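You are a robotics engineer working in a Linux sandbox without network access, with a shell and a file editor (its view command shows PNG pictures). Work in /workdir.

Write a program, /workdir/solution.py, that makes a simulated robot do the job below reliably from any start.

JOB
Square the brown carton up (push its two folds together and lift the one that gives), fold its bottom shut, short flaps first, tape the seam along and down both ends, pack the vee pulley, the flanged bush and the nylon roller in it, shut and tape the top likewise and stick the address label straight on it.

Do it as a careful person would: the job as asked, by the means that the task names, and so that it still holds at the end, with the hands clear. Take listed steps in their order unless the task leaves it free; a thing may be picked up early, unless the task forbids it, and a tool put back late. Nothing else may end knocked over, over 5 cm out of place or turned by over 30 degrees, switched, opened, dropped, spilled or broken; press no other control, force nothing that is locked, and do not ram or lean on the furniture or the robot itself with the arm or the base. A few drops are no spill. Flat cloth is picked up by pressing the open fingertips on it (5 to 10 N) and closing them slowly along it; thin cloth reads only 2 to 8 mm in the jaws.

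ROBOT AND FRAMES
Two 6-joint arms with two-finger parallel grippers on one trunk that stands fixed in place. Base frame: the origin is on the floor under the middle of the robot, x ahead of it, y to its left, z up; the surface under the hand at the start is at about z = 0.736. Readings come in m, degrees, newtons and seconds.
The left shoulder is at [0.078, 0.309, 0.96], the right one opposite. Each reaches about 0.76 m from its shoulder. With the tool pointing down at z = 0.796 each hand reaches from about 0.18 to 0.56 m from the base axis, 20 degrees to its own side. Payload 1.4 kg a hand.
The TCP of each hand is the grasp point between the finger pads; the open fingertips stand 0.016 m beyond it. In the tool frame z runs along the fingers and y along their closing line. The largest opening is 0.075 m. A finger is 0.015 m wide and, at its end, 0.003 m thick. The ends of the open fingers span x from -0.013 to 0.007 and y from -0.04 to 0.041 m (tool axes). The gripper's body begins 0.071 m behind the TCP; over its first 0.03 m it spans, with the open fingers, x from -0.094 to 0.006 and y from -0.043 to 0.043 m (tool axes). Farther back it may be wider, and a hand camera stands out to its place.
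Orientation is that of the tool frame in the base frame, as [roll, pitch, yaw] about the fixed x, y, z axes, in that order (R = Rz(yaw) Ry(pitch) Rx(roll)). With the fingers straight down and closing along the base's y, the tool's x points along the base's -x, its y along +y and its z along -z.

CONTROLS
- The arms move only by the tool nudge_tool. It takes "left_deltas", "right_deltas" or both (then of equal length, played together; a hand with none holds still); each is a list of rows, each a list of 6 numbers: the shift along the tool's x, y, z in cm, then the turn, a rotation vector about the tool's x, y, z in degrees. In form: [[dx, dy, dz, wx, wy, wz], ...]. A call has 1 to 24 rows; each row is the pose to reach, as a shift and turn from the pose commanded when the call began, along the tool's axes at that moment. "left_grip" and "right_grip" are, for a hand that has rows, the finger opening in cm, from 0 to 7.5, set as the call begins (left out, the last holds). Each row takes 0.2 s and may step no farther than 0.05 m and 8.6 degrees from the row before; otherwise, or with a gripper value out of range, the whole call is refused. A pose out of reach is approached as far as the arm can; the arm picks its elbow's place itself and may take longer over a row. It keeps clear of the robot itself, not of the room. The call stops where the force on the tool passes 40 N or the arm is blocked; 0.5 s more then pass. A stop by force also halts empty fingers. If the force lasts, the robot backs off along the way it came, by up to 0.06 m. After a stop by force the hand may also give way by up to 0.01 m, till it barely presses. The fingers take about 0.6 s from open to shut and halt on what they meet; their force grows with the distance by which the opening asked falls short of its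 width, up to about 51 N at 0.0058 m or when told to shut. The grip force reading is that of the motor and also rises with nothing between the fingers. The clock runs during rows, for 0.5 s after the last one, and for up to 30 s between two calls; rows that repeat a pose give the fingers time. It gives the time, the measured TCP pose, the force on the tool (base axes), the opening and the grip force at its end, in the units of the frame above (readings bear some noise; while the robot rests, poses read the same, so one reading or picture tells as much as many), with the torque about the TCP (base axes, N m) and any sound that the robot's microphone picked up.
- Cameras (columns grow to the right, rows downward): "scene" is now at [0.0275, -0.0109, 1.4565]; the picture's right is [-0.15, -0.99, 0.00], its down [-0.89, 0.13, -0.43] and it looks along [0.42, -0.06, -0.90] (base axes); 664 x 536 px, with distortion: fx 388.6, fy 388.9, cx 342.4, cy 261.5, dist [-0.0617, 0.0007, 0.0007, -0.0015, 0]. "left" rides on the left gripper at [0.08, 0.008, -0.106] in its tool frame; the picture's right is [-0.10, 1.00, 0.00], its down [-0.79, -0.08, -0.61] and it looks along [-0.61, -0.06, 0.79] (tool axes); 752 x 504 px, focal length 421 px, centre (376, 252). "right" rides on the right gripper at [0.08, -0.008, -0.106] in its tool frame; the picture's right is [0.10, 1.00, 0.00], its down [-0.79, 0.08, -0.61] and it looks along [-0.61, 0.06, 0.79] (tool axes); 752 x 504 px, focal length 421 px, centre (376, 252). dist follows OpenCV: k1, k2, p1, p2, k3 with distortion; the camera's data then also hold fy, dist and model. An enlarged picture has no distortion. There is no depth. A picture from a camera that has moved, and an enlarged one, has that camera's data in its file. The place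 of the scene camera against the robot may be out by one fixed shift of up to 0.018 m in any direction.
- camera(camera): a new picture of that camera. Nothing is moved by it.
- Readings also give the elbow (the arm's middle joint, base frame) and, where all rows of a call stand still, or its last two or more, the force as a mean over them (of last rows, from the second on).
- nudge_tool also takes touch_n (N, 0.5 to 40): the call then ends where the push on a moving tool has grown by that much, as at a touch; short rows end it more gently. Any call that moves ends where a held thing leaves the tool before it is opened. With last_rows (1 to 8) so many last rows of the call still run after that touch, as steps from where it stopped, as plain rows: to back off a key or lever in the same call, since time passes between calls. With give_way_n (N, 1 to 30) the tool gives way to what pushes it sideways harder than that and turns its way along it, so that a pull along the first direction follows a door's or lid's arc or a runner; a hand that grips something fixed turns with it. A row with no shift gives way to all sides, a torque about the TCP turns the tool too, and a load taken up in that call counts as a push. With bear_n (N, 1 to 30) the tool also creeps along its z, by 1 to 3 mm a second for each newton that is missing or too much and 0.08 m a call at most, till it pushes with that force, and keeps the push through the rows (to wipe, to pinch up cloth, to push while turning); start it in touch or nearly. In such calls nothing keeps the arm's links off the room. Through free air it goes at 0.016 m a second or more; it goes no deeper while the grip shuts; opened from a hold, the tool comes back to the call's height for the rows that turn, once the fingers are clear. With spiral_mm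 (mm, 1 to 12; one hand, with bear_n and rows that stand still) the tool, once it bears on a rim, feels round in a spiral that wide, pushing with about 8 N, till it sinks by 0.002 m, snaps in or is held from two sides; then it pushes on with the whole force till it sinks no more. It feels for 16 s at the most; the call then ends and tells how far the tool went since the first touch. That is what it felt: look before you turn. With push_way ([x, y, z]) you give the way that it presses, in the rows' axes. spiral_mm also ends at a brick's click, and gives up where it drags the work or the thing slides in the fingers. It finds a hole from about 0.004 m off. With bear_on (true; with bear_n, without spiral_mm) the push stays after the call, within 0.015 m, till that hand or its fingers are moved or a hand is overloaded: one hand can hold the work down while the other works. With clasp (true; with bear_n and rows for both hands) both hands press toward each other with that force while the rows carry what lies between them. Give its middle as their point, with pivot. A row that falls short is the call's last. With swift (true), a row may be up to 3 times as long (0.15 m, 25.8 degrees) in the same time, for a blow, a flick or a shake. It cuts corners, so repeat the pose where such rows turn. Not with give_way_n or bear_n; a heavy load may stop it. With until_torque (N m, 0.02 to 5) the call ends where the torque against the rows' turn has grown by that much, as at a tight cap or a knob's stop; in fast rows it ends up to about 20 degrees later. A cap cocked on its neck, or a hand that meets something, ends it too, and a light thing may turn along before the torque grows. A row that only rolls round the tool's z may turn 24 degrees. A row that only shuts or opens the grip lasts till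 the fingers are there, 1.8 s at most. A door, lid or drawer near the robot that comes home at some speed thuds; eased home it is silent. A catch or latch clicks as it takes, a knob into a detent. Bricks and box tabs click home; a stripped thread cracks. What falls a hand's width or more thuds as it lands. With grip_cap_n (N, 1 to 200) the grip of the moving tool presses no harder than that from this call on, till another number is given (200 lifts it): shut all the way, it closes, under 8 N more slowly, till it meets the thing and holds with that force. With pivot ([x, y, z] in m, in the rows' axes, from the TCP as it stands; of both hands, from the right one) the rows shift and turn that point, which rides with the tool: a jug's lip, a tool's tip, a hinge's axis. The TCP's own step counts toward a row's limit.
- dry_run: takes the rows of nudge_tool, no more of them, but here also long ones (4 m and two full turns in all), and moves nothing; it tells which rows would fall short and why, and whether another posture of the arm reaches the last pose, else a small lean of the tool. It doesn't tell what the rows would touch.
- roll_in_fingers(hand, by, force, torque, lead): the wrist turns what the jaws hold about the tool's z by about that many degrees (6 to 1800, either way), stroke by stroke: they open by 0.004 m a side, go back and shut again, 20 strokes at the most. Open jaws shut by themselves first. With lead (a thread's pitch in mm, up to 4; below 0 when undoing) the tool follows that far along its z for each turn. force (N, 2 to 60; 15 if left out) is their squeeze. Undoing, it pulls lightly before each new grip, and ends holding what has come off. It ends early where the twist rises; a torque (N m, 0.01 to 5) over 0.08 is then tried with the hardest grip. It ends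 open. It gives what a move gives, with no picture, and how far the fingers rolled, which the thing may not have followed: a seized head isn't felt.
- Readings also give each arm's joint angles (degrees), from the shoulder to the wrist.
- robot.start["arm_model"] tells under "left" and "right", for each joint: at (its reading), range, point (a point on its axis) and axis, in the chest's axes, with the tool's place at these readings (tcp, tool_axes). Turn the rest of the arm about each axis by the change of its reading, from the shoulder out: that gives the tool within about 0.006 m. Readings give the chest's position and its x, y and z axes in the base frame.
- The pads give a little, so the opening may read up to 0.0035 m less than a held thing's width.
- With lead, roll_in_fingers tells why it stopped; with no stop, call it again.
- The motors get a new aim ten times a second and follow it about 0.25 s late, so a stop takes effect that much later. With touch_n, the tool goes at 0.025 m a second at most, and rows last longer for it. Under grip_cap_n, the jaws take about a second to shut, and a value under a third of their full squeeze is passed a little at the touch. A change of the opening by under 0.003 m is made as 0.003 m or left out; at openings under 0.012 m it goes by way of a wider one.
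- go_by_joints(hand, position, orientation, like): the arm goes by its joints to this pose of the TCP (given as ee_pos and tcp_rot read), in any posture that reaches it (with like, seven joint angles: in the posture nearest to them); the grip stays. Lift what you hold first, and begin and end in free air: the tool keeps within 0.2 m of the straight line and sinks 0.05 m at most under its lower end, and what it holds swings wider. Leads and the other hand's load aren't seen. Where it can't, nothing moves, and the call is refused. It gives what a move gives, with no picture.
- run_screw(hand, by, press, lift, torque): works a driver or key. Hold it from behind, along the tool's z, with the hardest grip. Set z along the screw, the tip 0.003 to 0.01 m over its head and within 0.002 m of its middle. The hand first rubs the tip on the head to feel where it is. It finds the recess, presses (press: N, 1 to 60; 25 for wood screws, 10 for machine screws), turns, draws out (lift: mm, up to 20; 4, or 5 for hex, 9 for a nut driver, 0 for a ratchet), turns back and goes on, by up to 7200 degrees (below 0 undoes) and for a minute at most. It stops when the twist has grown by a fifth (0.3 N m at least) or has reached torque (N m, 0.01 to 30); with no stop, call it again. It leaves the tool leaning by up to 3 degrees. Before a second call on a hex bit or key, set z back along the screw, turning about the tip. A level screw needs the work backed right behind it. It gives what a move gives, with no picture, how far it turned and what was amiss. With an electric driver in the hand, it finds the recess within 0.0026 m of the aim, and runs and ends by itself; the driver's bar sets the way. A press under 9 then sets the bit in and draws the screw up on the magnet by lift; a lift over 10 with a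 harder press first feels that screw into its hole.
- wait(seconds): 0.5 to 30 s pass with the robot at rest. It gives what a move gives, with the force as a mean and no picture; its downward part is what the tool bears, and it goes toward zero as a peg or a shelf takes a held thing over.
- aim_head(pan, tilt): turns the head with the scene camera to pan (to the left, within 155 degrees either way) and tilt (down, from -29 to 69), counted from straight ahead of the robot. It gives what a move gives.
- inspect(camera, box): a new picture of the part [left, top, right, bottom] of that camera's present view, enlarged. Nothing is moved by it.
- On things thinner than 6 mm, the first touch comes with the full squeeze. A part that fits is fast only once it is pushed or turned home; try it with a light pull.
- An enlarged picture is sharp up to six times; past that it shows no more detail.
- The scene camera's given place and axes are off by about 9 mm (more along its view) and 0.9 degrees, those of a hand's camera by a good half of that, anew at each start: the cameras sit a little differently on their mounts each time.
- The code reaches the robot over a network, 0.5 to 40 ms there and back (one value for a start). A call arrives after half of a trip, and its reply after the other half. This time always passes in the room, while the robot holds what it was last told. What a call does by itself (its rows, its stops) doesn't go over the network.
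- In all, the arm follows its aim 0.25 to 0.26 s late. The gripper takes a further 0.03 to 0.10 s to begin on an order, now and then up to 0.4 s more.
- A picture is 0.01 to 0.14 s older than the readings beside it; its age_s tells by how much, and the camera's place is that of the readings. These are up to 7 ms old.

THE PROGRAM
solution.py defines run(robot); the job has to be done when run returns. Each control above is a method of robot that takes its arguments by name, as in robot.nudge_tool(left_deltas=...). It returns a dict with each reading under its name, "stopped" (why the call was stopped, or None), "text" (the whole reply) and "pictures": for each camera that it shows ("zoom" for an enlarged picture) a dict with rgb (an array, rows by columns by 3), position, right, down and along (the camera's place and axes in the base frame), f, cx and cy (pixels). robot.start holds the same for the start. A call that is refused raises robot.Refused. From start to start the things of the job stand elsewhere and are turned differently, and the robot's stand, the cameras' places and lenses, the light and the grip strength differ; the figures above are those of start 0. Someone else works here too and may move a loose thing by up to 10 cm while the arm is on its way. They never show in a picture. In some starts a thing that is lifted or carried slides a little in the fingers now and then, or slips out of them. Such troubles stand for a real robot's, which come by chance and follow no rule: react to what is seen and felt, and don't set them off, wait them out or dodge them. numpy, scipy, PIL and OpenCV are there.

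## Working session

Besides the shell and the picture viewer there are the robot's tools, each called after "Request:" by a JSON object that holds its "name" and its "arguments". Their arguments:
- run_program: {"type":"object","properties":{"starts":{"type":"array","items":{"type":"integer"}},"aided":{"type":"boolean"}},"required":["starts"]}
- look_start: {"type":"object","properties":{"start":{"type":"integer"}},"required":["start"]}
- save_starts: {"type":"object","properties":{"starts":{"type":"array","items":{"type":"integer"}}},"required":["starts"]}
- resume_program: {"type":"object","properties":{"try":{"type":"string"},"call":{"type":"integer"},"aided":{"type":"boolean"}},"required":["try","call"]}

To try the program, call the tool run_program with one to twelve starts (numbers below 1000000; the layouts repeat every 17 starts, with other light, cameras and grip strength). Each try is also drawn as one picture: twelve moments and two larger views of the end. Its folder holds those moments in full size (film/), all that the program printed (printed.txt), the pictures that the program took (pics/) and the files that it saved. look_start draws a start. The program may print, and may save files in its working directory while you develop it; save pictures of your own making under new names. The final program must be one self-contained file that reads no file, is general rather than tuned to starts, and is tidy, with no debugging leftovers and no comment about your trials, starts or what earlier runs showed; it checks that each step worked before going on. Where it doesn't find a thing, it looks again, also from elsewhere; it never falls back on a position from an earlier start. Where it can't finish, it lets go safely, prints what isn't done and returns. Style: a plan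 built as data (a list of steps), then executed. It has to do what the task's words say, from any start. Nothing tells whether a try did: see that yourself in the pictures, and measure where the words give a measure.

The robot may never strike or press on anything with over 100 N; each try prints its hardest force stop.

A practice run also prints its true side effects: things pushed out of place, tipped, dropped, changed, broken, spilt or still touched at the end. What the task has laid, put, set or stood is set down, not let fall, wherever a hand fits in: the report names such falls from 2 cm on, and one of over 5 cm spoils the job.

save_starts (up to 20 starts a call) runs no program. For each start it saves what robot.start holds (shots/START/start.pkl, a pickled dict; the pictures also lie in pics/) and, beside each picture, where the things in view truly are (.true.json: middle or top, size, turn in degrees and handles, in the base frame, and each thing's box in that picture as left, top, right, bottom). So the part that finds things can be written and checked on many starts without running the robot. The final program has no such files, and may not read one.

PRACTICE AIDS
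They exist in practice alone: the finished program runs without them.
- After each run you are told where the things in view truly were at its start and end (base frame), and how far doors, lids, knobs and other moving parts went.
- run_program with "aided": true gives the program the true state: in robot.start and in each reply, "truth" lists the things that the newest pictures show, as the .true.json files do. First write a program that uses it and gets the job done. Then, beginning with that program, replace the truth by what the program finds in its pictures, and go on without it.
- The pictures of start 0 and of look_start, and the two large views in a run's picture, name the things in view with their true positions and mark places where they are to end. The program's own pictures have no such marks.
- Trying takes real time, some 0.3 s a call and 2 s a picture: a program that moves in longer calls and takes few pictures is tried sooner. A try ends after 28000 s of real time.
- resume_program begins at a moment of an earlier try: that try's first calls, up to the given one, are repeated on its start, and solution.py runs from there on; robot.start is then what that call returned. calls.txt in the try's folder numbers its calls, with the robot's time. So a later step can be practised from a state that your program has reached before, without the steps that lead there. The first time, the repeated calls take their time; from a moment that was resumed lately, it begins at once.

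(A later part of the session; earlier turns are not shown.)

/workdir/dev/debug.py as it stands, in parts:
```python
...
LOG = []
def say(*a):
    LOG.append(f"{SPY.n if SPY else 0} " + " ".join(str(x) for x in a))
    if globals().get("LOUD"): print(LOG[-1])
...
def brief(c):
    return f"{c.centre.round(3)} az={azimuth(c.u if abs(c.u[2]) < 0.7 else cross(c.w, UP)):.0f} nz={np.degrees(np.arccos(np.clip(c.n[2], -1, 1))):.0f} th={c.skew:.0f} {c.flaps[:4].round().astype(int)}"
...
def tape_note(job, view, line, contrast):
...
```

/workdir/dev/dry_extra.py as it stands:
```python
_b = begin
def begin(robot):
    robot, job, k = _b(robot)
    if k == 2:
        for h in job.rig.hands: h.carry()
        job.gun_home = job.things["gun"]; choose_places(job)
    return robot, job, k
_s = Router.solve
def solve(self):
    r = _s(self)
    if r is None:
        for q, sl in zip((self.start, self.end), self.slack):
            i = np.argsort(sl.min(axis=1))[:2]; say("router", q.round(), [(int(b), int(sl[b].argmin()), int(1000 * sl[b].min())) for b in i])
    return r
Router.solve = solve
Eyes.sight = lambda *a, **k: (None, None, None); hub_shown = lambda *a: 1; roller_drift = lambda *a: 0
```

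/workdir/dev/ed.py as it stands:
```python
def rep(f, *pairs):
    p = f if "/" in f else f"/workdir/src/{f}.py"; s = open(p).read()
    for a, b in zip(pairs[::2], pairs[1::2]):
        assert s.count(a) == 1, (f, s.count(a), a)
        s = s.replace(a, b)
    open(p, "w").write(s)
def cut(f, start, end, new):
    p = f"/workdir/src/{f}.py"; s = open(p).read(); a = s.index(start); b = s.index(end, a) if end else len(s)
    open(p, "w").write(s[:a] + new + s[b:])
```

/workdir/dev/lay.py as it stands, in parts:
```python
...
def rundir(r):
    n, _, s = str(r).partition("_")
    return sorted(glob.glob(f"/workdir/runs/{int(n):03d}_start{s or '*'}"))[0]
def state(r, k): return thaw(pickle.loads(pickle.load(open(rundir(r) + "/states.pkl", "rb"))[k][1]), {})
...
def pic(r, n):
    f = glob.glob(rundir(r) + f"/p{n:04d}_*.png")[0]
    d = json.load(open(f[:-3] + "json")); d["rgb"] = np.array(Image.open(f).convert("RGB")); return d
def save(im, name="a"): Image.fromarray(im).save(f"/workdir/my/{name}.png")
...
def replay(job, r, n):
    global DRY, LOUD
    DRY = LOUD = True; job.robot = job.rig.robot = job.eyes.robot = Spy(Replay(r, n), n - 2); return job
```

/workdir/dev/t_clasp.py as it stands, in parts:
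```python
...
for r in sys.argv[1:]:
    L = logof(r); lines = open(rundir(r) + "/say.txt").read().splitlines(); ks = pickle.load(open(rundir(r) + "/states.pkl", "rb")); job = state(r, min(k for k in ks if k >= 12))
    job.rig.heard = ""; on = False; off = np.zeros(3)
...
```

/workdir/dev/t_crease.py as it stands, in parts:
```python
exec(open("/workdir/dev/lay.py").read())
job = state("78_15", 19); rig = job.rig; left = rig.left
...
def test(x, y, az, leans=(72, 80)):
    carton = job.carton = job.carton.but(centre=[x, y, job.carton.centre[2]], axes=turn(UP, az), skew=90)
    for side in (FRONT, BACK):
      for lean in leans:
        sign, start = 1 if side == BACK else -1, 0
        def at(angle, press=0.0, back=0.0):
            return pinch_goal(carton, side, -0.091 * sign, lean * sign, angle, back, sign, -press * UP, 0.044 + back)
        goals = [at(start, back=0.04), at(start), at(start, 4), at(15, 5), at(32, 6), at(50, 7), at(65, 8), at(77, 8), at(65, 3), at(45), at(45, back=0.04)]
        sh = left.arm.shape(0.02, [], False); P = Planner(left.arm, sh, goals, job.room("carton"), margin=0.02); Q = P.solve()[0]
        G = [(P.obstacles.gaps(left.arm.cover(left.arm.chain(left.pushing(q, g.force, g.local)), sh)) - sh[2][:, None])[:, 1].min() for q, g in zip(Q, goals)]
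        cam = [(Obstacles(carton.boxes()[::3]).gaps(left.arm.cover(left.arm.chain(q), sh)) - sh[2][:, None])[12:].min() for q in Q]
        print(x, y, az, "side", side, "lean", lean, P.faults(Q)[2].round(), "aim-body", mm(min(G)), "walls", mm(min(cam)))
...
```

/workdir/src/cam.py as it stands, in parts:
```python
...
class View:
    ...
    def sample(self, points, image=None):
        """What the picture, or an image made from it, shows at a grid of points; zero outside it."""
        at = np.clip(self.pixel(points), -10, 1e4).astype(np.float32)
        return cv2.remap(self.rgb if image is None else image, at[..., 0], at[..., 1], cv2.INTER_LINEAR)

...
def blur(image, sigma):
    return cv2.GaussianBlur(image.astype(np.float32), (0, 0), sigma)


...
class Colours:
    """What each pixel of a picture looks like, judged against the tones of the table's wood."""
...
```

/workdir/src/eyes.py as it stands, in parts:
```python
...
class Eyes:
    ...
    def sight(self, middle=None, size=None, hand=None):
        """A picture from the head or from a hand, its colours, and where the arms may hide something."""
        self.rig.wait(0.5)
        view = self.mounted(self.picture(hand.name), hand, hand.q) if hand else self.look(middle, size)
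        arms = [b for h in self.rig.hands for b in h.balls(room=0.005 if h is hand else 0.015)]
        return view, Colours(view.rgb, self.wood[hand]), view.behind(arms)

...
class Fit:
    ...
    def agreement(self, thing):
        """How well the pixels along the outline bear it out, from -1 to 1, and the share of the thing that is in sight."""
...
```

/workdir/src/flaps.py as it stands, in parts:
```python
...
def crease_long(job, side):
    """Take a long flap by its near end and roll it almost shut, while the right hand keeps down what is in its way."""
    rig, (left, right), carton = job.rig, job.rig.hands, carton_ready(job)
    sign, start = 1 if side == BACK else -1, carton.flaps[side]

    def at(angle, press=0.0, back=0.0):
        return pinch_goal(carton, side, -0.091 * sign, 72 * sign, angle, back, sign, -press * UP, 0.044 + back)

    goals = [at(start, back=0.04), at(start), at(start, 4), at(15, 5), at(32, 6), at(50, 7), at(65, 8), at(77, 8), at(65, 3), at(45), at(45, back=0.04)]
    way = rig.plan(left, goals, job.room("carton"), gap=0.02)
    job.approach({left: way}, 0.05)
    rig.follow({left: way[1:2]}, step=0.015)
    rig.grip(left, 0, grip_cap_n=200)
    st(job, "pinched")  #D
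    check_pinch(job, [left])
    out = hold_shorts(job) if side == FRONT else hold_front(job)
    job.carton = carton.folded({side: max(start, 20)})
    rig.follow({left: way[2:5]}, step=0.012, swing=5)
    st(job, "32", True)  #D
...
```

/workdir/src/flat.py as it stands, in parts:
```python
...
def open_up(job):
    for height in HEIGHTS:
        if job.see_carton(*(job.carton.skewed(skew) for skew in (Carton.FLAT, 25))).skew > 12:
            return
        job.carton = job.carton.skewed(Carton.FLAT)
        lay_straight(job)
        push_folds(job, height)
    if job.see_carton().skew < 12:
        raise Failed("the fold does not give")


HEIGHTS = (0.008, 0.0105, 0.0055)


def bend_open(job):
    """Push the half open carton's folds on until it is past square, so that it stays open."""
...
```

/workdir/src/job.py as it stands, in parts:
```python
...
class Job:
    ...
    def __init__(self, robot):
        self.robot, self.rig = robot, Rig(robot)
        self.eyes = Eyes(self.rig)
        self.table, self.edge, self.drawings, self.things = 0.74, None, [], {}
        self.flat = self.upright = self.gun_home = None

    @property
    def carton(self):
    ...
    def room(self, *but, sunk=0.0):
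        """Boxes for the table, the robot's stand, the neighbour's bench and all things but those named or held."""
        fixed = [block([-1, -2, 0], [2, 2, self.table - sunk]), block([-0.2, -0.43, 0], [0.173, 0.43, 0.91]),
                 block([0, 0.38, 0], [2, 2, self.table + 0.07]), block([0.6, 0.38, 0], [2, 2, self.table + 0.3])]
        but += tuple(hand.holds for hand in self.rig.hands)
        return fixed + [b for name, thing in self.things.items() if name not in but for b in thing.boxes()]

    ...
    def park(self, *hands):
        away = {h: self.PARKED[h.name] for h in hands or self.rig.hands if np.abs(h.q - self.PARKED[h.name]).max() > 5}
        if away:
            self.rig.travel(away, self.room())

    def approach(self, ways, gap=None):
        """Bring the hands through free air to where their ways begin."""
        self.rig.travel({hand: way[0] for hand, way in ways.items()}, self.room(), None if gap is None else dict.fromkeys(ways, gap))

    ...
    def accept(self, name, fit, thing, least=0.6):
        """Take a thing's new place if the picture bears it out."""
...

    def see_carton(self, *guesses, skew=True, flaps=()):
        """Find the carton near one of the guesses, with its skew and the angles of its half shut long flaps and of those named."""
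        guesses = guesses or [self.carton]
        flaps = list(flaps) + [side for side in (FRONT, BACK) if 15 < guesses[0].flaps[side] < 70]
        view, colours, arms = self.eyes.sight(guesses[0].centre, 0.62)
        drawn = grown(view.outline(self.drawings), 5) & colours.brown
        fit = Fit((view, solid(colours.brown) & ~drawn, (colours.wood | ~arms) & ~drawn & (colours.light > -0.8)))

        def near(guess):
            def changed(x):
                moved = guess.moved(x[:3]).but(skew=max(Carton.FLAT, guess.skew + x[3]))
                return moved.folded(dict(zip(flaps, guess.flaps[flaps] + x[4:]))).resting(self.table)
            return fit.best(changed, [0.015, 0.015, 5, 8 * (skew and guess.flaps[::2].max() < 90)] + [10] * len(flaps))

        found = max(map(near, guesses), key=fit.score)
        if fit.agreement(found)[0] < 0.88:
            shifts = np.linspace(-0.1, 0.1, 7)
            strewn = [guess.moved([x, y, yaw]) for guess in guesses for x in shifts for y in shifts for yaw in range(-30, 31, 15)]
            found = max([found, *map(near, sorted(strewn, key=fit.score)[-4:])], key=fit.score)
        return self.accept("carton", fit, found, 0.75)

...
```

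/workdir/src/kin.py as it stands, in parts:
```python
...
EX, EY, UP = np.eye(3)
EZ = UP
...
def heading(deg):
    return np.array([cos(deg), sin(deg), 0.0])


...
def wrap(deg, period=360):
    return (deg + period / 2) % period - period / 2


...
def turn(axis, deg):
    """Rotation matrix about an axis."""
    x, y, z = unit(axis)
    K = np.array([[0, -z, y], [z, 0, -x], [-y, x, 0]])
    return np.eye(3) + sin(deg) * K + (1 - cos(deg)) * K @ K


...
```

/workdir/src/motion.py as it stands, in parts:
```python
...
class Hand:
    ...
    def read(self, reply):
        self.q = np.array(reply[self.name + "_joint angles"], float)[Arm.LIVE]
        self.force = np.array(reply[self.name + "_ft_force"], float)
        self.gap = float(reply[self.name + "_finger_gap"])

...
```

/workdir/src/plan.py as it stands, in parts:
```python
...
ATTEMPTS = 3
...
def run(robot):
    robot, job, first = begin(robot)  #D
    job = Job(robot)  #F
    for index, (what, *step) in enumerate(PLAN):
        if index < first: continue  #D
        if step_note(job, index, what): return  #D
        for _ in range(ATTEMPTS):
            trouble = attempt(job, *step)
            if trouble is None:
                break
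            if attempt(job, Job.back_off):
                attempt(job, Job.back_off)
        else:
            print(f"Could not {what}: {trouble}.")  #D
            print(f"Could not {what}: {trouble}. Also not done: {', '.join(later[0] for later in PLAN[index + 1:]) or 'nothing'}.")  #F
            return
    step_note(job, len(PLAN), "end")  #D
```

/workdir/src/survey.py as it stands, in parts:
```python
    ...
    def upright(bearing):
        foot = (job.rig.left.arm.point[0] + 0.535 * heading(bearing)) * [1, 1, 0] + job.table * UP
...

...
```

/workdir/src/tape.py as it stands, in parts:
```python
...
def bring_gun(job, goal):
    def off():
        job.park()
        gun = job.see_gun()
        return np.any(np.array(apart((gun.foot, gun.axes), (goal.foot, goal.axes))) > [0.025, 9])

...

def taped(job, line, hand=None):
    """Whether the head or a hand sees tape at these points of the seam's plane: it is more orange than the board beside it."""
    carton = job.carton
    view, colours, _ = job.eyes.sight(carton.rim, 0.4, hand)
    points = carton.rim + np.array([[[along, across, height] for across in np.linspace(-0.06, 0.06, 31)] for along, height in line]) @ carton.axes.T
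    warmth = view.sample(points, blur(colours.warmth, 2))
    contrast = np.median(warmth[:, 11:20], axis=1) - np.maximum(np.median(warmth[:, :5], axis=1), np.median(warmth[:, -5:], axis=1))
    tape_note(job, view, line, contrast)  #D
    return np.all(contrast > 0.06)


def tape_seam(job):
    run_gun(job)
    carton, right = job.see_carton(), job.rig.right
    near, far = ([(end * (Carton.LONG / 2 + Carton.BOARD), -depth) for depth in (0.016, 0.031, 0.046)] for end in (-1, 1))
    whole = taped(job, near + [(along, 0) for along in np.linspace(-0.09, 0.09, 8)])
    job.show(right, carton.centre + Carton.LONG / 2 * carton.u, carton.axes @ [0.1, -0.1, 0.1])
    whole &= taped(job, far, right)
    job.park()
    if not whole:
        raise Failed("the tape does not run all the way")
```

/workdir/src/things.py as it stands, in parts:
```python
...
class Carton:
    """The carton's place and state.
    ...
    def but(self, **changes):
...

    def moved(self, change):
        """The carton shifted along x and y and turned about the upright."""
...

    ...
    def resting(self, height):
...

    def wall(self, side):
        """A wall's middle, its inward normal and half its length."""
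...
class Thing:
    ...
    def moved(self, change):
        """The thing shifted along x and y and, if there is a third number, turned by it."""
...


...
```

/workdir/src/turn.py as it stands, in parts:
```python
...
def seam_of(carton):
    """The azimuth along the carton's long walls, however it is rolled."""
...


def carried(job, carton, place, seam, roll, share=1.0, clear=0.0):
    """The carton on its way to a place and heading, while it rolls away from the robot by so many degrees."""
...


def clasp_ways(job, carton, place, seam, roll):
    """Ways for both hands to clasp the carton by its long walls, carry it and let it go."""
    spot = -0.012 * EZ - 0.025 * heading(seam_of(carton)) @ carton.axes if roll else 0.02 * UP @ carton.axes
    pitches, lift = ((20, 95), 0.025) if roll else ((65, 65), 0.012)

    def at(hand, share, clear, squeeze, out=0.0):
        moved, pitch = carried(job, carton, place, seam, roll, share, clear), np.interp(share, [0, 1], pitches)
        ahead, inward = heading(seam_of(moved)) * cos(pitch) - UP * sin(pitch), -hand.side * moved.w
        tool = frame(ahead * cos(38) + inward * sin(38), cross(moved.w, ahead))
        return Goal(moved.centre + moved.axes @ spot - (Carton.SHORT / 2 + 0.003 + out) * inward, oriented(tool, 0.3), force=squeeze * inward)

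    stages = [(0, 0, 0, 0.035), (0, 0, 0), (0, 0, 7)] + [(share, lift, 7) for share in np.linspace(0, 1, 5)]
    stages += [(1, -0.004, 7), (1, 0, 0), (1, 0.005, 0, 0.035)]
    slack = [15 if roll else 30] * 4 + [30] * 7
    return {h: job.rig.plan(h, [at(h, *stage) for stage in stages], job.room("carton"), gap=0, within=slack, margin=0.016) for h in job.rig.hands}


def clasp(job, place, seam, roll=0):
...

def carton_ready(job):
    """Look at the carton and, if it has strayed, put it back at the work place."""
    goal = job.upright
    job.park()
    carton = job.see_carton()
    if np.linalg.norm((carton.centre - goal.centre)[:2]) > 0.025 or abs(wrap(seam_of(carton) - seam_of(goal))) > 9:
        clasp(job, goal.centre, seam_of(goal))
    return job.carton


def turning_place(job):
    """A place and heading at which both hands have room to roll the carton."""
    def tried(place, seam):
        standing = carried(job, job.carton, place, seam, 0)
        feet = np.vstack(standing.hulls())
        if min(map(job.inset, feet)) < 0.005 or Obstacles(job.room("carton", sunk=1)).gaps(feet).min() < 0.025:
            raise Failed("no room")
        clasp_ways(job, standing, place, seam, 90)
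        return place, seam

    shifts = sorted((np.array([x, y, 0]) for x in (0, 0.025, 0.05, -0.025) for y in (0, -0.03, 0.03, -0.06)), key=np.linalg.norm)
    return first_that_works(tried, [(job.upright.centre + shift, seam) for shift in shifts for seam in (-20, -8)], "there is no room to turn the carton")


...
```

```bash
cd /workdir && python3 - <<'EOF'
exec(open("dev/ed.py").read())
rep("turn",
'''    spot = -0.012 * EZ - 0.025 * heading(seam_of(carton)) @ carton.axes if roll else 0.02 * UP @ carton.axes
''',
'''    upward = (-heading(seam_of(carton)) if roll else UP) @ carton.axes
    spot = upward * [0.042, 0, 0.034 if roll else 0.02] + 0.003 * abs(upward[0]) * EZ
''',
'''    """Ways for both hands to clasp the carton by its long walls, carry it and let it go."""''',
'''    """Ways for both hands to clasp the carton by its long walls, at spots from which it hangs as it is to end, to carry it and let it go."""''',
'''    job.park()
    job.see_carton(job.carton, carton)
''',
'''    job.park()
    return see_rolled(job) if roll else job.see_carton(job.carton, carton)
''')
cut("turn", "def carton_ready", "def turning_place", '''def carton_ready(job, suits=lambda carton: True):
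    """Look at the carton and, if it has strayed or does not suit, put it at the work place, turned until it suits with room to spare."""
    goal = next(turned for turned in (job.upright.moved([0, 0, -angle]) for angle in range(90)) if suits(turned.moved([-0.01, 0, 0])))
    job.park()
    carton = job.see_carton()
    strayed = max(np.linalg.norm((carton.centre - goal.centre)[:2]) / 0.025, abs(wrap(seam_of(carton) - seam_of(goal))) / 9)
    if strayed > (0.4 if job.retrying else 1) or not suits(carton):
        clasp(job, goal.centre, seam_of(goal))
    return job.carton


def see_rolled(job):
    """Find the carton that is being turned over. Its outline is much the same however it is rolled, so the tape has to tell."""
    ends = [(end * Carton.LONG / 2, -depth) for end in (-1, 1) for depth in np.linspace(0.015, 0.155, 8)]
    line = np.array(ends + [(along, 0) for along in np.linspace(-0.09, 0.09, 8)])

    def likeness(carton, view, colours):
        sights = (view.place - carton.rim) @ carton.axes[:, ::2] - line
        seen = np.where(line[:, 1] < 0, sights[:, 0] * line[:, 0], sights[:, 1]) > 0
        tape, due = tape_contrast(carton, view, colours, line[seen]) > 0.12, line[seen, 1] > -0.06
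        say("likeness", brief(carton), tape.astype(int), due.astype(int))  #D
        return tape[due].mean() - tape[~due].mean()

    carton = job.carton
    roll = np.degrees(np.arccos(np.clip(carton.n[2], -1, 1)))
    return job.see_carton(*(carried(job, carton, carton.centre, seam_of(carton), angle - roll) for angle in (0, 90, 180)), judge=likeness)


''')
rep("turn", '''    carton = job.carton
    if job.see_carton(carton, carried(job, carton, carton.centre, seam_of(carton), 90)).n[2] > facing + 0.5:''',
'''    if see_rolled(job).n[2] > facing + 0.5:''')
cut("tape", "def taped(", "def tape_seam", '''def tape_contrast(carton, view, colours, line):
    """How much more orange than the board beside them these points are, which lie along the seam and above the rim."""
    points = carton.rim + np.array([[[along, across, height] for across in np.linspace(-0.06, 0.06, 31)] for along, height in line]) @ carton.axes.T
    warmth = view.sample(points, blur(colours.warmth, 2))
    return np.median(warmth[:, 11:20], axis=1) - np.maximum(np.median(warmth[:, :5], axis=1), np.median(warmth[:, -5:], axis=1))


def taped(job, line, hand=None):
    """Whether the head or a hand sees tape all along that line."""
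    view, colours, _ = job.eyes.sight(job.carton.rim, 0.4, hand)
    tape_note(job, view, line, tape_contrast(job.carton, view, colours, line))  #D
    return np.all(tape_contrast(job.carton, view, colours, line) > 0.06)


''')
rep("job", '''    def see_carton(self, *guesses, skew=True, flaps=()):
        """Find the carton near one of the guesses, with its skew and the angles of its half shut long flaps and of those named."""''',
'''    def see_carton(self, *guesses, skew=True, flaps=(), judge=None):
        """Find the carton, with its skew and the angles of its half shut long flaps and of those named.

        Between several guesses the outline decides, or else the judge.
        """''',
'''        found = max(map(near, guesses), key=fit.score)
        if fit.agreement(found)[0] < 0.88:
            shifts = np.linspace(-0.1, 0.1, 7)
            strewn = [guess.moved([x, y, yaw]) for guess in guesses for x in shifts for y in shifts for yaw in range(-30, 31, 15)]
            found = max([found, *map(near, sorted(strewn, key=fit.score)[-4:])], key=fit.score)
        return self.accept("carton", fit, found, 0.75)''',
'''        def around(guess):
            found, shifts = near(guess), np.linspace(-0.1, 0.1, 7)
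            if fit.agreement(found)[0] > 0.88:
                return found
            strewn = [guess.moved([x, y, yaw]) for x in shifts for y in shifts for yaw in range(-30, 31, 15)]
            return max([found, *map(near, sorted(strewn, key=fit.score)[-3:])], key=fit.score)

        best = max(map(around, guesses), key=(lambda carton: judge(carton, view, colours)) if judge else fit.score)
        return self.accept("carton", fit, best, 0.75)''',
'''        self.flat = self.upright = self.gun_home = None
''', '''        self.flat = self.upright = self.gun_home = None
        self.retrying = False
''')
rep("plan", '''        for _ in range(ATTEMPTS):
            trouble = attempt''', '''        for count in range(ATTEMPTS):
            job.retrying = count > 0
            trouble = attempt''')
rep("flaps", '''    rig, (left, right), carton = job.rig, job.rig.hands, carton_ready(job)
    sign, start''', '''    def camera_clears_stand(carton):
        return (carton.wall(side)[0] - 0.226 * carton.u)[0] > 0.213

    rig, (left, right), carton = job.rig, job.rig.hands, carton_ready(job, camera_clears_stand)
    sign, start''',
'''job.room("carton"), gap=0.02)
    job.approach({left: way}, 0.05)''', '''job.room("carton"), gap=0.02, margin=0.018)
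    job.approach({left: way}, 0.05)''')
rep("flat", '''

HEIGHTS = (0.008, 0.0105, 0.0055)
''', '', "for height in HEIGHTS:", "for height in (0.008, 0.0105, 0.0055):")
EOF
cat > dev/t_rolled.py <<'EOF'
exec(open("/workdir/dev/lay.py").read())
import re as _re
for r in sys.argv[1:]:
    lines = open(rundir(r) + "/say.txt").read().splitlines(); on = False
    for l in lines:
        if "== " in l: on = "tip" in l
        m = _re.search(r"^(\d+) see carton.*?\[(.*?)\] az=(-?\d+)", l)
        if on and m:
            job = state(r, 12); job.rig.heard = ""; n = int(m.group(1)); replay(job, r, n); LOUD = False; LOG.clear()
            job.carton = job.carton.but(centre=np.array(m.group(2).split(), float), axes=turn(UP, wrap(float(m.group(3)), 180))).resting(job.table)
            t = time.time()
            try: see_rolled(job)
            except Failed as e: print("FAILED", e)
            def sc(x):
                a, b = (np.array(v.split(), int) > 0 for v in _re.findall(r"\[([01 ]+)\]", x)[-2:]); return round(a[b].mean() - a[~b].mean(), 2)
            print(r, [sc(x) for x in LOG[-4:-1]], LOG[-1][:120], f"{time.time()-t:.0f}s")
EOF
(python3 dev/t_rolled.py 68_8 68_9 68_10 78_13 > /tmp/s1.txt 2>&1 &); python3 dev/t_rolled.py 78_14 78_15 78_16 | sed 's/np.float64//g'; sleep 10; sed 's/np.float64//g' /tmp/s1.txt
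```

```text
78_14 [(1.0), (0.0), (-0.8)] 339 see carton a=0.95 s=0.96 [ 0.431 -0.079  0.862] az=-34 nz=0 th=88 [90 90 90 90] 2s
78_14 [(1.0), (0.0), (-0.6)] 346 see carton a=0.96 s=0.95 [ 0.441 -0.076  0.862] az=-20 nz=0 th=88 [90 90 90 90] 2s
78_14 [(-0.6), (-0.2), (0.67)] 353 see carton a=0.92 s=0.95 [ 0.44  -0.075  0.789] az=179 nz=180 th=88 [90 90 90 90] 2s
78_14 [(-0.6), (-0.2), (0.67)] 358 see carton a=0.93 s=0.95 [ 0.44  -0.074  0.789] az=180 nz=180 th=88 [90 90 90 90] 2s
78_14 [(-0.4), (0.0), (0.67)] 366 see carton a=0.95 s=0.97 [ 0.405 -0.064  0.789] az=160 nz=180 th=88 [90 90 90 90] 2s
78_14 [(-0.6), (0.0), (0.67)] 371 see carton a=0.94 s=0.97 [ 0.405 -0.064  0.789] az=161 nz=180 th=88 [90 90 90 90] 2s
78_14 [(-0.4), (0.0), (0.67)] 378 see carton a=0.82 s=0.95 [ 0.418 -0.072  0.789] az=162 nz=180 th=88 [90 90 90 90] 5s
78_14 [(-0.4), (0.0), (0.67)] 385 see carton a=0.80 s=0.93 [ 0.441 -0.08   0.789] az=162 nz=180 th=88 [90 90 90 90] 5s
78_15 [(1.0), (0.0), (-0.6)] 332 see carton a=0.97 s=0.99 [ 0.403 -0.102  0.874] az=-31 nz=0 th=87 [90 90 90 90] 3s
78_15 [(0.91), (0.0), (-0.6)] 339 see carton a=0.97 s=0.99 [ 0.399 -0.113  0.874] az=-8 nz=0 th=87 [90 90 90 90] 3s
78_15 [(0.18), (0.67), (0.0)] 346 see carton a=0.88 s=0.96 [ 0.392 -0.116  0.864] az=-10 nz=90 th=87 [90 90 90 90] 5s
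78_15 [(0.27), (1.0), (0.0)] 348 see carton a=0.87 s=0.96 [ 0.393 -0.115  0.864] az=-9 nz=90 th=87 [90 90 90 90] 4s
78_15 [(0.18), (1.0), (0.0)] 355 see carton a=0.88 s=0.96 [ 0.424 -0.117  0.864] az=-9 nz=90 th=87 [90 90 90 90] 5s
78_15 [(-0.4), (-0.2), (0.67)] 363 see carton a=0.99 s=0.99 [ 0.396 -0.108  0.801] az=136 nz=180 th=87 [90 90 90 90] 3s
78_16 [(1.0), (0.0), (-0.8)] 319 see carton a=0.98 s=0.98 [ 0.442 -0.074  0.876] az=-34 nz=0 th=86 [90 90 90 90] 3s
78_16 [(-0.6), (0.0), (1.0)] 326 see carton a=0.84 s=0.93 [ 0.516 -0.101  0.803] az=161 nz=180 th=86 [90 90 90 90] 4s
78_16 [(-0.6), (0.0), (1.0)] 331 see carton a=0.83 s=0.93 [ 0.515 -0.101  0.803] az=161 nz=180 th=86 [90 90 90 90] 4s
78_16 [(-0.6), (0.0), (0.67)] 338 see carton a=0.91 s=0.97 [ 0.368 -0.052  0.803] az=159 nz=180 th=86 [90 90 90 90] 2s
78_16 [(-0.6), (0.0), (0.67)] 343 see carton a=0.92 s=0.97 [ 0.368 -0.052  0.803] az=159 nz=180 th=86 [90 90 90 90] 2s
78_16 [(-0.6), (0.0), (0.67)] 350 see carton a=0.80 s=0.95 [ 0.429 -0.075  0.803] az=162 nz=180 th=86 [90 90 90 90] 5s
FAILED the carton is not to be seen
78_16 [(-0.6), (0.0), (0.67)] 357 see carton a=0.74 s=0.94 [ 0.392 -0.066  0.803] az=168 nz=180 th=86 [90 90 90 90] 5s
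68_8 [(1.0), (0.0), (-0.6)] 312 see carton a=0.97 s=0.98 [ 0.399 -0.117  0.869] az=-45 nz=0 th=87 [90 90 90 90] 3s
68_8 [(0.91), (0.0), (-0.6)] 319 see carton a=0.96 s=0.98 [ 0.396 -0.115  0.869] az=-8 nz=0 th=87 [90 90 90 90] 3s
68_8 [(0.18), (1.0), (0.0)] 326 see carton a=0.81 s=0.95 [ 0.386 -0.117  0.859] az=-9 nz=90 th=87 [90 90 90 90] 5s
68_8 [(0.18), (1.0), (0.0)] 328 see carton a=0.80 s=0.95 [ 0.386 -0.116  0.859] az=-9 nz=90 th=87 [90 90 90 90] 4s
68_8 [(0.18), (1.0), (0.0)] 335 see carton a=0.80 s=0.95 [ 0.397 -0.116  0.859] az=-8 nz=90 th=87 [90 90 90 90] 5s
68_8 [(-0.2), (0.33), (0.67)] 343 see carton a=0.96 s=0.98 [ 0.391 -0.11   0.796] az=135 nz=180 th=87 [90 90 90 90] 3s
68_9 [(0.91), (0.0), (-0.4)] 343 see carton a=0.97 s=0.98 [ 0.519 -0.103  0.864] az=-21 nz=0 th=86 [90 90 90 90] 3s
68_9 [(0.09), (0.33), (0.0)] 350 see carton a=0.87 s=0.97 [ 0.456 -0.045  0.854] az=-10 nz=90 th=86 [90 90 90 90] 5s
68_9 [(0.09), (0.33), (0.0)] 352 see carton a=0.87 s=0.96 [ 0.456 -0.045  0.854] az=-10 nz=90 th=86 [90 90 90 90] 4s
68_9 [(-0.6), (0.0), (0.67)] 360 see carton a=0.97 s=0.99 [ 0.465 -0.039  0.79 ] az=145 nz=180 th=86 [90 90 90 90] 4s
68_10 [(0.82), (0.0), (-0.4)] 355 see carton a=0.97 s=0.99 [ 0.446 -0.077  0.875] az=-34 nz=0 th=88 [90 90 90 90] 3s
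FAILED the carton is not to be seen
68_10 [(0.09), (0.0), (0.0)] 363 see carton a=0.71 s=0.96 [ 0.418 -0.065  0.875] az=-22 nz=0 th=88 [90 90 90 90] 3s
FAILED the carton is not to be seen
68_10 [(0.09), (0.0), (0.0)] 365 see carton a=0.74 s=0.96 [ 0.419 -0.065  0.875] az=-22 nz=0 th=88 [90 90 90 90] 3s
68_10 [(-0.4), (0.0), (0.67)] 372 see carton a=0.98 s=0.98 [ 0.436 -0.071  0.802] az=141 nz=180 th=88 [90 90 90 90] 2s
78_13 [(1.0), (0.0), (-0.8)] 347 see carton a=0.95 s=0.96 [ 0.449 -0.072  0.866] az=-33 nz=0 th=86 [90 90 90 90] 3s
78_13 [(1.0), (0.0), (-0.6)] 354 see carton a=0.95 s=0.97 [ 0.441 -0.076  0.866] az=-20 nz=0 th=86 [90 90 90 90] 3s
FAILED the carton is not to be seen
78_13 [(0.18), (0.67), (0.0)] 361 see carton a=0.69 s=0.90 [ 0.427 -0.075  0.856] az=-17 nz=90 th=86 [90 90 90 90] 4s
FAILED the carton is not to be seen
78_13 [(0.18), (0.67), (0.0)] 366 see carton a=0.71 s=0.91 [ 0.428 -0.075  0.856] az=-17 nz=90 th=86 [90 90 90 90] 5s
78_13 [(-0.6), (0.0), (0.67)] 373 see carton a=0.96 s=0.98 [ 0.418 -0.072  0.792] az=164 nz=180 th=86 [90 90 90 90] 2s
78_13 [(-0.6), (0.0), (0.67)] 378 see carton a=0.96 s=0.98 [ 0.419 -0.072  0.792] az=164 nz=180 th=86 [90 90 90 90] 2s
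78_13 [(-0.6), (0.0), (0.67)] 385 see carton a=0.89 s=0.96 [ 0.407 -0.072  0.792] az=166 nz=180 th=86 [90 90 90 90] 3s
```

```bash
cd /workdir && python3 - <<'EOF'
exec(open("/workdir/dev/lay.py").read())
rows=[]
for r,n in (("68_10",363),("68_9",350),("68_8",326),("78_13",361),("78_15",346)):
    job=state(r,12); p=pic(r,n); C=Colours(p["rgb"],job.eyes.wood[None])
    w=np.clip(C.warmth*255,0,255).astype(np.uint8)
    m=np.dstack([C.brown*255,C.wood*120,(C.light<-0.8)*200]).astype(np.uint8)
    rows.append(np.vstack([x[110:480,170:470] for x in (p["rgb"],cv2.applyColorMap(w,cv2.COLORMAP_JET)[...,::-1],m)]))
save(cv2.resize(np.hstack(rows),None,fx=0.8,fy=0.8,interpolation=cv2.INTER_AREA))
EOF
```

```text
(no output)
```

View /workdir/my/a.png

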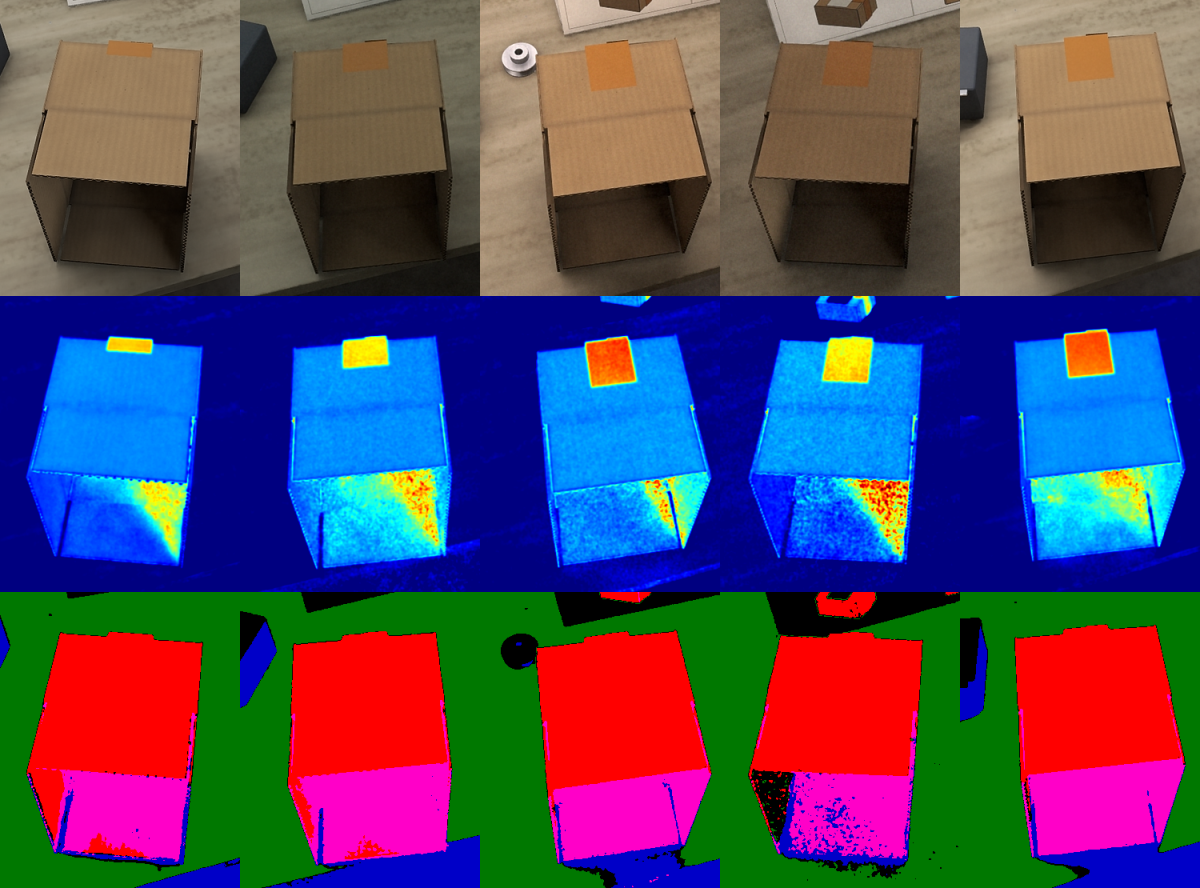

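```bash
cd /workdir && python3 - <<'EOF'
exec(open("dev/ed.py").read())
rep("turn", '''    carton = job.carton
    roll = np''', '''    carton = job.carton.but(skew=90.0)
    roll = np''', "np.linspace(0.015, 0.155, 8)]", "np.r_[0.01:0.051:0.01, 0.08:0.161:0.02]]")
rep("job", "(colours.wood | ~arms) & ~drawn & (colours.light > -0.8)))", "(colours.wood | ~arms & (colours.warmth < 0.06)) & ~drawn & (colours.light > -0.8)))")
EOF
(python3 dev/t_rolled.py 68_8 68_9 68_10 > /tmp/s1.txt 2>&1 &); python3 dev/t_rolled.py 78_13 78_15 | sed 's/np.float64//g'; sleep 10; sed 's/np.float64//g' /tmp/s1.txt
```

```text
78_13 [(1.0), (0.0), (-0.8)] 347 see carton a=0.94 s=0.95 [ 0.449 -0.072  0.866] az=-33 nz=0 th=90 [90 90 90 90] 2s
78_13 [(1.0), (0.0), (-0.8)] 354 see carton a=0.96 s=0.96 [ 0.441 -0.076  0.866] az=-21 nz=0 th=90 [90 90 90 90] 2s
78_13 [(0.15), (1.0), (0.0)] 361 see carton a=0.77 s=0.90 [ 0.429 -0.075  0.851] az=-17 nz=90 th=90 [90 90 90 90] 5s
78_13 [(0.15), (1.0), (0.0)] 366 see carton a=0.78 s=0.91 [ 0.429 -0.075  0.851] az=-17 nz=90 th=90 [90 90 90 90] 5s
78_13 [(-0.6), (0.0), (1.0)] 373 see carton a=0.98 s=0.98 [ 0.418 -0.072  0.792] az=164 nz=180 th=90 [90 90 90 90] 2s
78_13 [(-0.6), (0.0), (1.0)] 378 see carton a=0.98 s=0.98 [ 0.419 -0.072  0.792] az=164 nz=180 th=90 [90 90 90 90] 3s
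78_13 [(-0.6), (0.0), (0.8)] 385 see carton a=0.90 s=0.96 [ 0.408 -0.069  0.792] az=167 nz=180 th=90 [90 90 90 90] 2s
78_15 [(0.92), (0.0), (-0.6)] 332 see carton a=0.94 s=0.98 [ 0.404 -0.103  0.874] az=-31 nz=0 th=90 [90 90 90 90] 2s
78_15 [(0.92), (0.0), (-0.8)] 339 see carton a=0.95 s=0.99 [ 0.399 -0.113  0.874] az=-9 nz=0 th=90 [90 90 90 90] 2s
78_15 [(0.15), (1.0), (0.0)] 346 see carton a=0.92 s=0.98 [ 0.395 -0.118  0.86 ] az=-9 nz=90 th=90 [90 90 90 90] 3s
78_15 [(0.15), (1.0), (0.0)] 348 see carton a=0.92 s=0.97 [ 0.395 -0.117  0.86 ] az=-9 nz=90 th=90 [90 90 90 90] 3s
78_15 [(0.15), (1.0), (0.0)] 355 see carton a=0.91 s=0.98 [ 0.427 -0.119  0.86 ] az=-9 nz=90 th=90 [90 90 90 90] 3s
78_15 [(-0.4), (0.0), (0.8)] 363 see carton a=0.97 s=0.99 [ 0.395 -0.107  0.801] az=136 nz=180 th=90 [90 90 90 90] 2s
68_8 [(0.92), (0.0), (-0.6)] 312 see carton a=0.90 s=0.97 [ 0.4   -0.118  0.869] az=-45 nz=0 th=90 [90 90 90 90] 2s
68_8 [(0.92), (0.0), (-0.8)] 319 see carton a=0.98 s=0.98 [ 0.396 -0.115  0.869] az=-8 nz=0 th=90 [90 90 90 90] 2s
68_8 [(0.15), (1.0), (0.0)] 326 see carton a=0.88 s=0.97 [ 0.388 -0.118  0.855] az=-8 nz=90 th=90 [90 90 90 90] 3s
68_8 [(0.15), (1.0), (0.0)] 328 see carton a=0.88 s=0.97 [ 0.389 -0.118  0.855] az=-8 nz=90 th=90 [90 90 90 90] 5s
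68_8 [(0.15), (1.0), (0.0)] 335 see carton a=0.89 s=0.97 [ 0.4   -0.119  0.855] az=-9 nz=90 th=90 [90 90 90 90] 3s
68_8 [(-0.4), (0.0), (0.8)] 343 see carton a=0.98 s=0.99 [ 0.391 -0.109  0.796] az=136 nz=180 th=90 [90 90 90 90] 2s
68_9 [(0.92), (0.0), (-0.4)] 343 see carton a=0.94 s=0.97 [ 0.519 -0.103  0.864] az=-21 nz=0 th=90 [90 90 90 90] 2s
68_9 [(0.08), (0.6), (0.0)] 350 see carton a=0.88 s=0.97 [ 0.459 -0.046  0.849] az=-10 nz=90 th=90 [90 90 90 90] 3s
68_9 [(0.08), (0.6), (0.0)] 352 see carton a=0.88 s=0.97 [ 0.459 -0.046  0.849] az=-10 nz=90 th=90 [90 90 90 90] 3s
68_9 [(-0.6), (0.0), (1.0)] 360 see carton a=0.98 s=0.99 [ 0.464 -0.038  0.79 ] az=145 nz=180 th=90 [90 90 90 90] 2s
68_10 [(0.85), (0.0), (-0.4)] 355 see carton a=0.97 s=0.98 [ 0.447 -0.077  0.875] az=-34 nz=0 th=90 [90 90 90 90] 2s
68_10 [(0.08), (0.2), (0.0)] 363 see carton a=0.94 s=0.96 [ 0.429 -0.074  0.86 ] az=-20 nz=90 th=90 [90 90 90 90] 4s
68_10 [(0.08), (0.2), (0.0)] 365 see carton a=0.93 s=0.96 [ 0.429 -0.074  0.86 ] az=-20 nz=90 th=90 [90 90 90 90] 3s
68_10 [(-0.4), (0.0), (0.8)] 372 see carton a=0.99 s=0.99 [ 0.437 -0.071  0.802] az=140 nz=180 th=90 [90 90 90 90] 2s
```

```bash
cd /workdir && (python3 dev/dry.py 78_15:8 68_8:12 78_13:12 > /tmp/s1.txt 2>&1 &) ; python3 dev/dry.py 78_14:12 78_16:12 68_9:12 68_10:12; sleep 15; cat /tmp/s1.txt
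```

```text
78_14:12 sim 456 cpu 8 #12 | #13 | plan left in clasp_ways: miss 0 depth -26 off 25 | #14 | #15 | #16 | #17 | #18 | #19 | #20 | plan left in crease_long: miss 1 depth -16 off 21 | #21 | #22 | #23 | label shift [0 0 0] | aside 30 | #24
78_16:12 sim 463 cpu 8 #12 | #13 | plan left in clasp_ways: miss 0 depth -41 off 25 | #14 | #15 | #16 | #17 | #18 | #19 | #20 | #21 | #22 | #23 | label shift [0 0 0] | aside -30 | #24
Could not tape the top: an arm has not arrived.
68_9:12 sim 453 cpu 6 #12 | #13 | plan left in clasp_ways: miss 0 depth -40 off 25 | #14 | #15 | #16 | #17 | #18 | #19 | #20 | #21 | FAILED an arm has not arrived <- tape_seam run_gun approach travel | FAILED an arm has not arrived <- tape_seam run_gun approach travel | FAILED an arm has not arrived <- tape_seam run_gun approach travel
68_10:12 sim 445 cpu 6 #12 | #13 | plan left in clasp_ways: miss 0 depth -27 off 26 | #14 | #15 | #16 | #17 | #18 | #19 | #20 | #21 | #22 | #23 | label shift [0 0 0] | aside 0 | #24
78_15:8 sim 775 cpu 13 #8 | #9 | plan left in clasp_ways: miss 0 depth -53 off 21 | #10 | plan left in clasp_ways: miss 0 depth -53 off 21 | #11 | #12 | #13 | plan left in clasp_ways: miss 0 depth -40 off 25 | #14 | #15 | #16 | #17 | #18 | #19 | #20 | plan left in crease_long: miss 1 depth -16 off 20 | #21 | #22 | #23 | label shift [0 0 0] | aside -15 | #24
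68_8:12 sim 495 cpu 9 #12 | #13 | plan left in clasp_ways: miss 0 depth -33 off 25 | #14 | #15 | router [-25. -10. 100.  60.  90.   0.] [(39, 1, 127), (28, 1, 178)] | router [ 37.  48.  81.   7. 107.  14.] [(28, 12, 3), (11, 13, 11)] | #16 | #17 | #18 | #19 | router [ 38.  -9. 153.  18. 118.  97.] [(28, 1, 13), (18, 7, 23)] | router [-50. -10. 100.  60.  90.   0.] [(39, 1, 128), (28, 1, 174)] | #20 | plan left in crease_long: miss 1 depth -15 off 22 | #21 | #22 | #23 | label shift [0 0 0] | aside -15 | #24
78_13:12 sim 447 cpu 7 #12 | #13 | plan left in clasp_ways: miss 0 depth -16 off 25 | #14 | #15 | #16 | #17 | #18 | #19 | #20 | #21 | #22 | #23 | label shift [0 0 0] | aside 0 | #24
```

```bash
cd /workdir && python3 - <<'EOF'
exec(open("dev/ed.py").read())
rep("job", 'fit, best, 0.75)', 'fit, best, 0.6 if judge else 0.75)')
EOF
python3 dev/build.py
```

```text
(no output)
```

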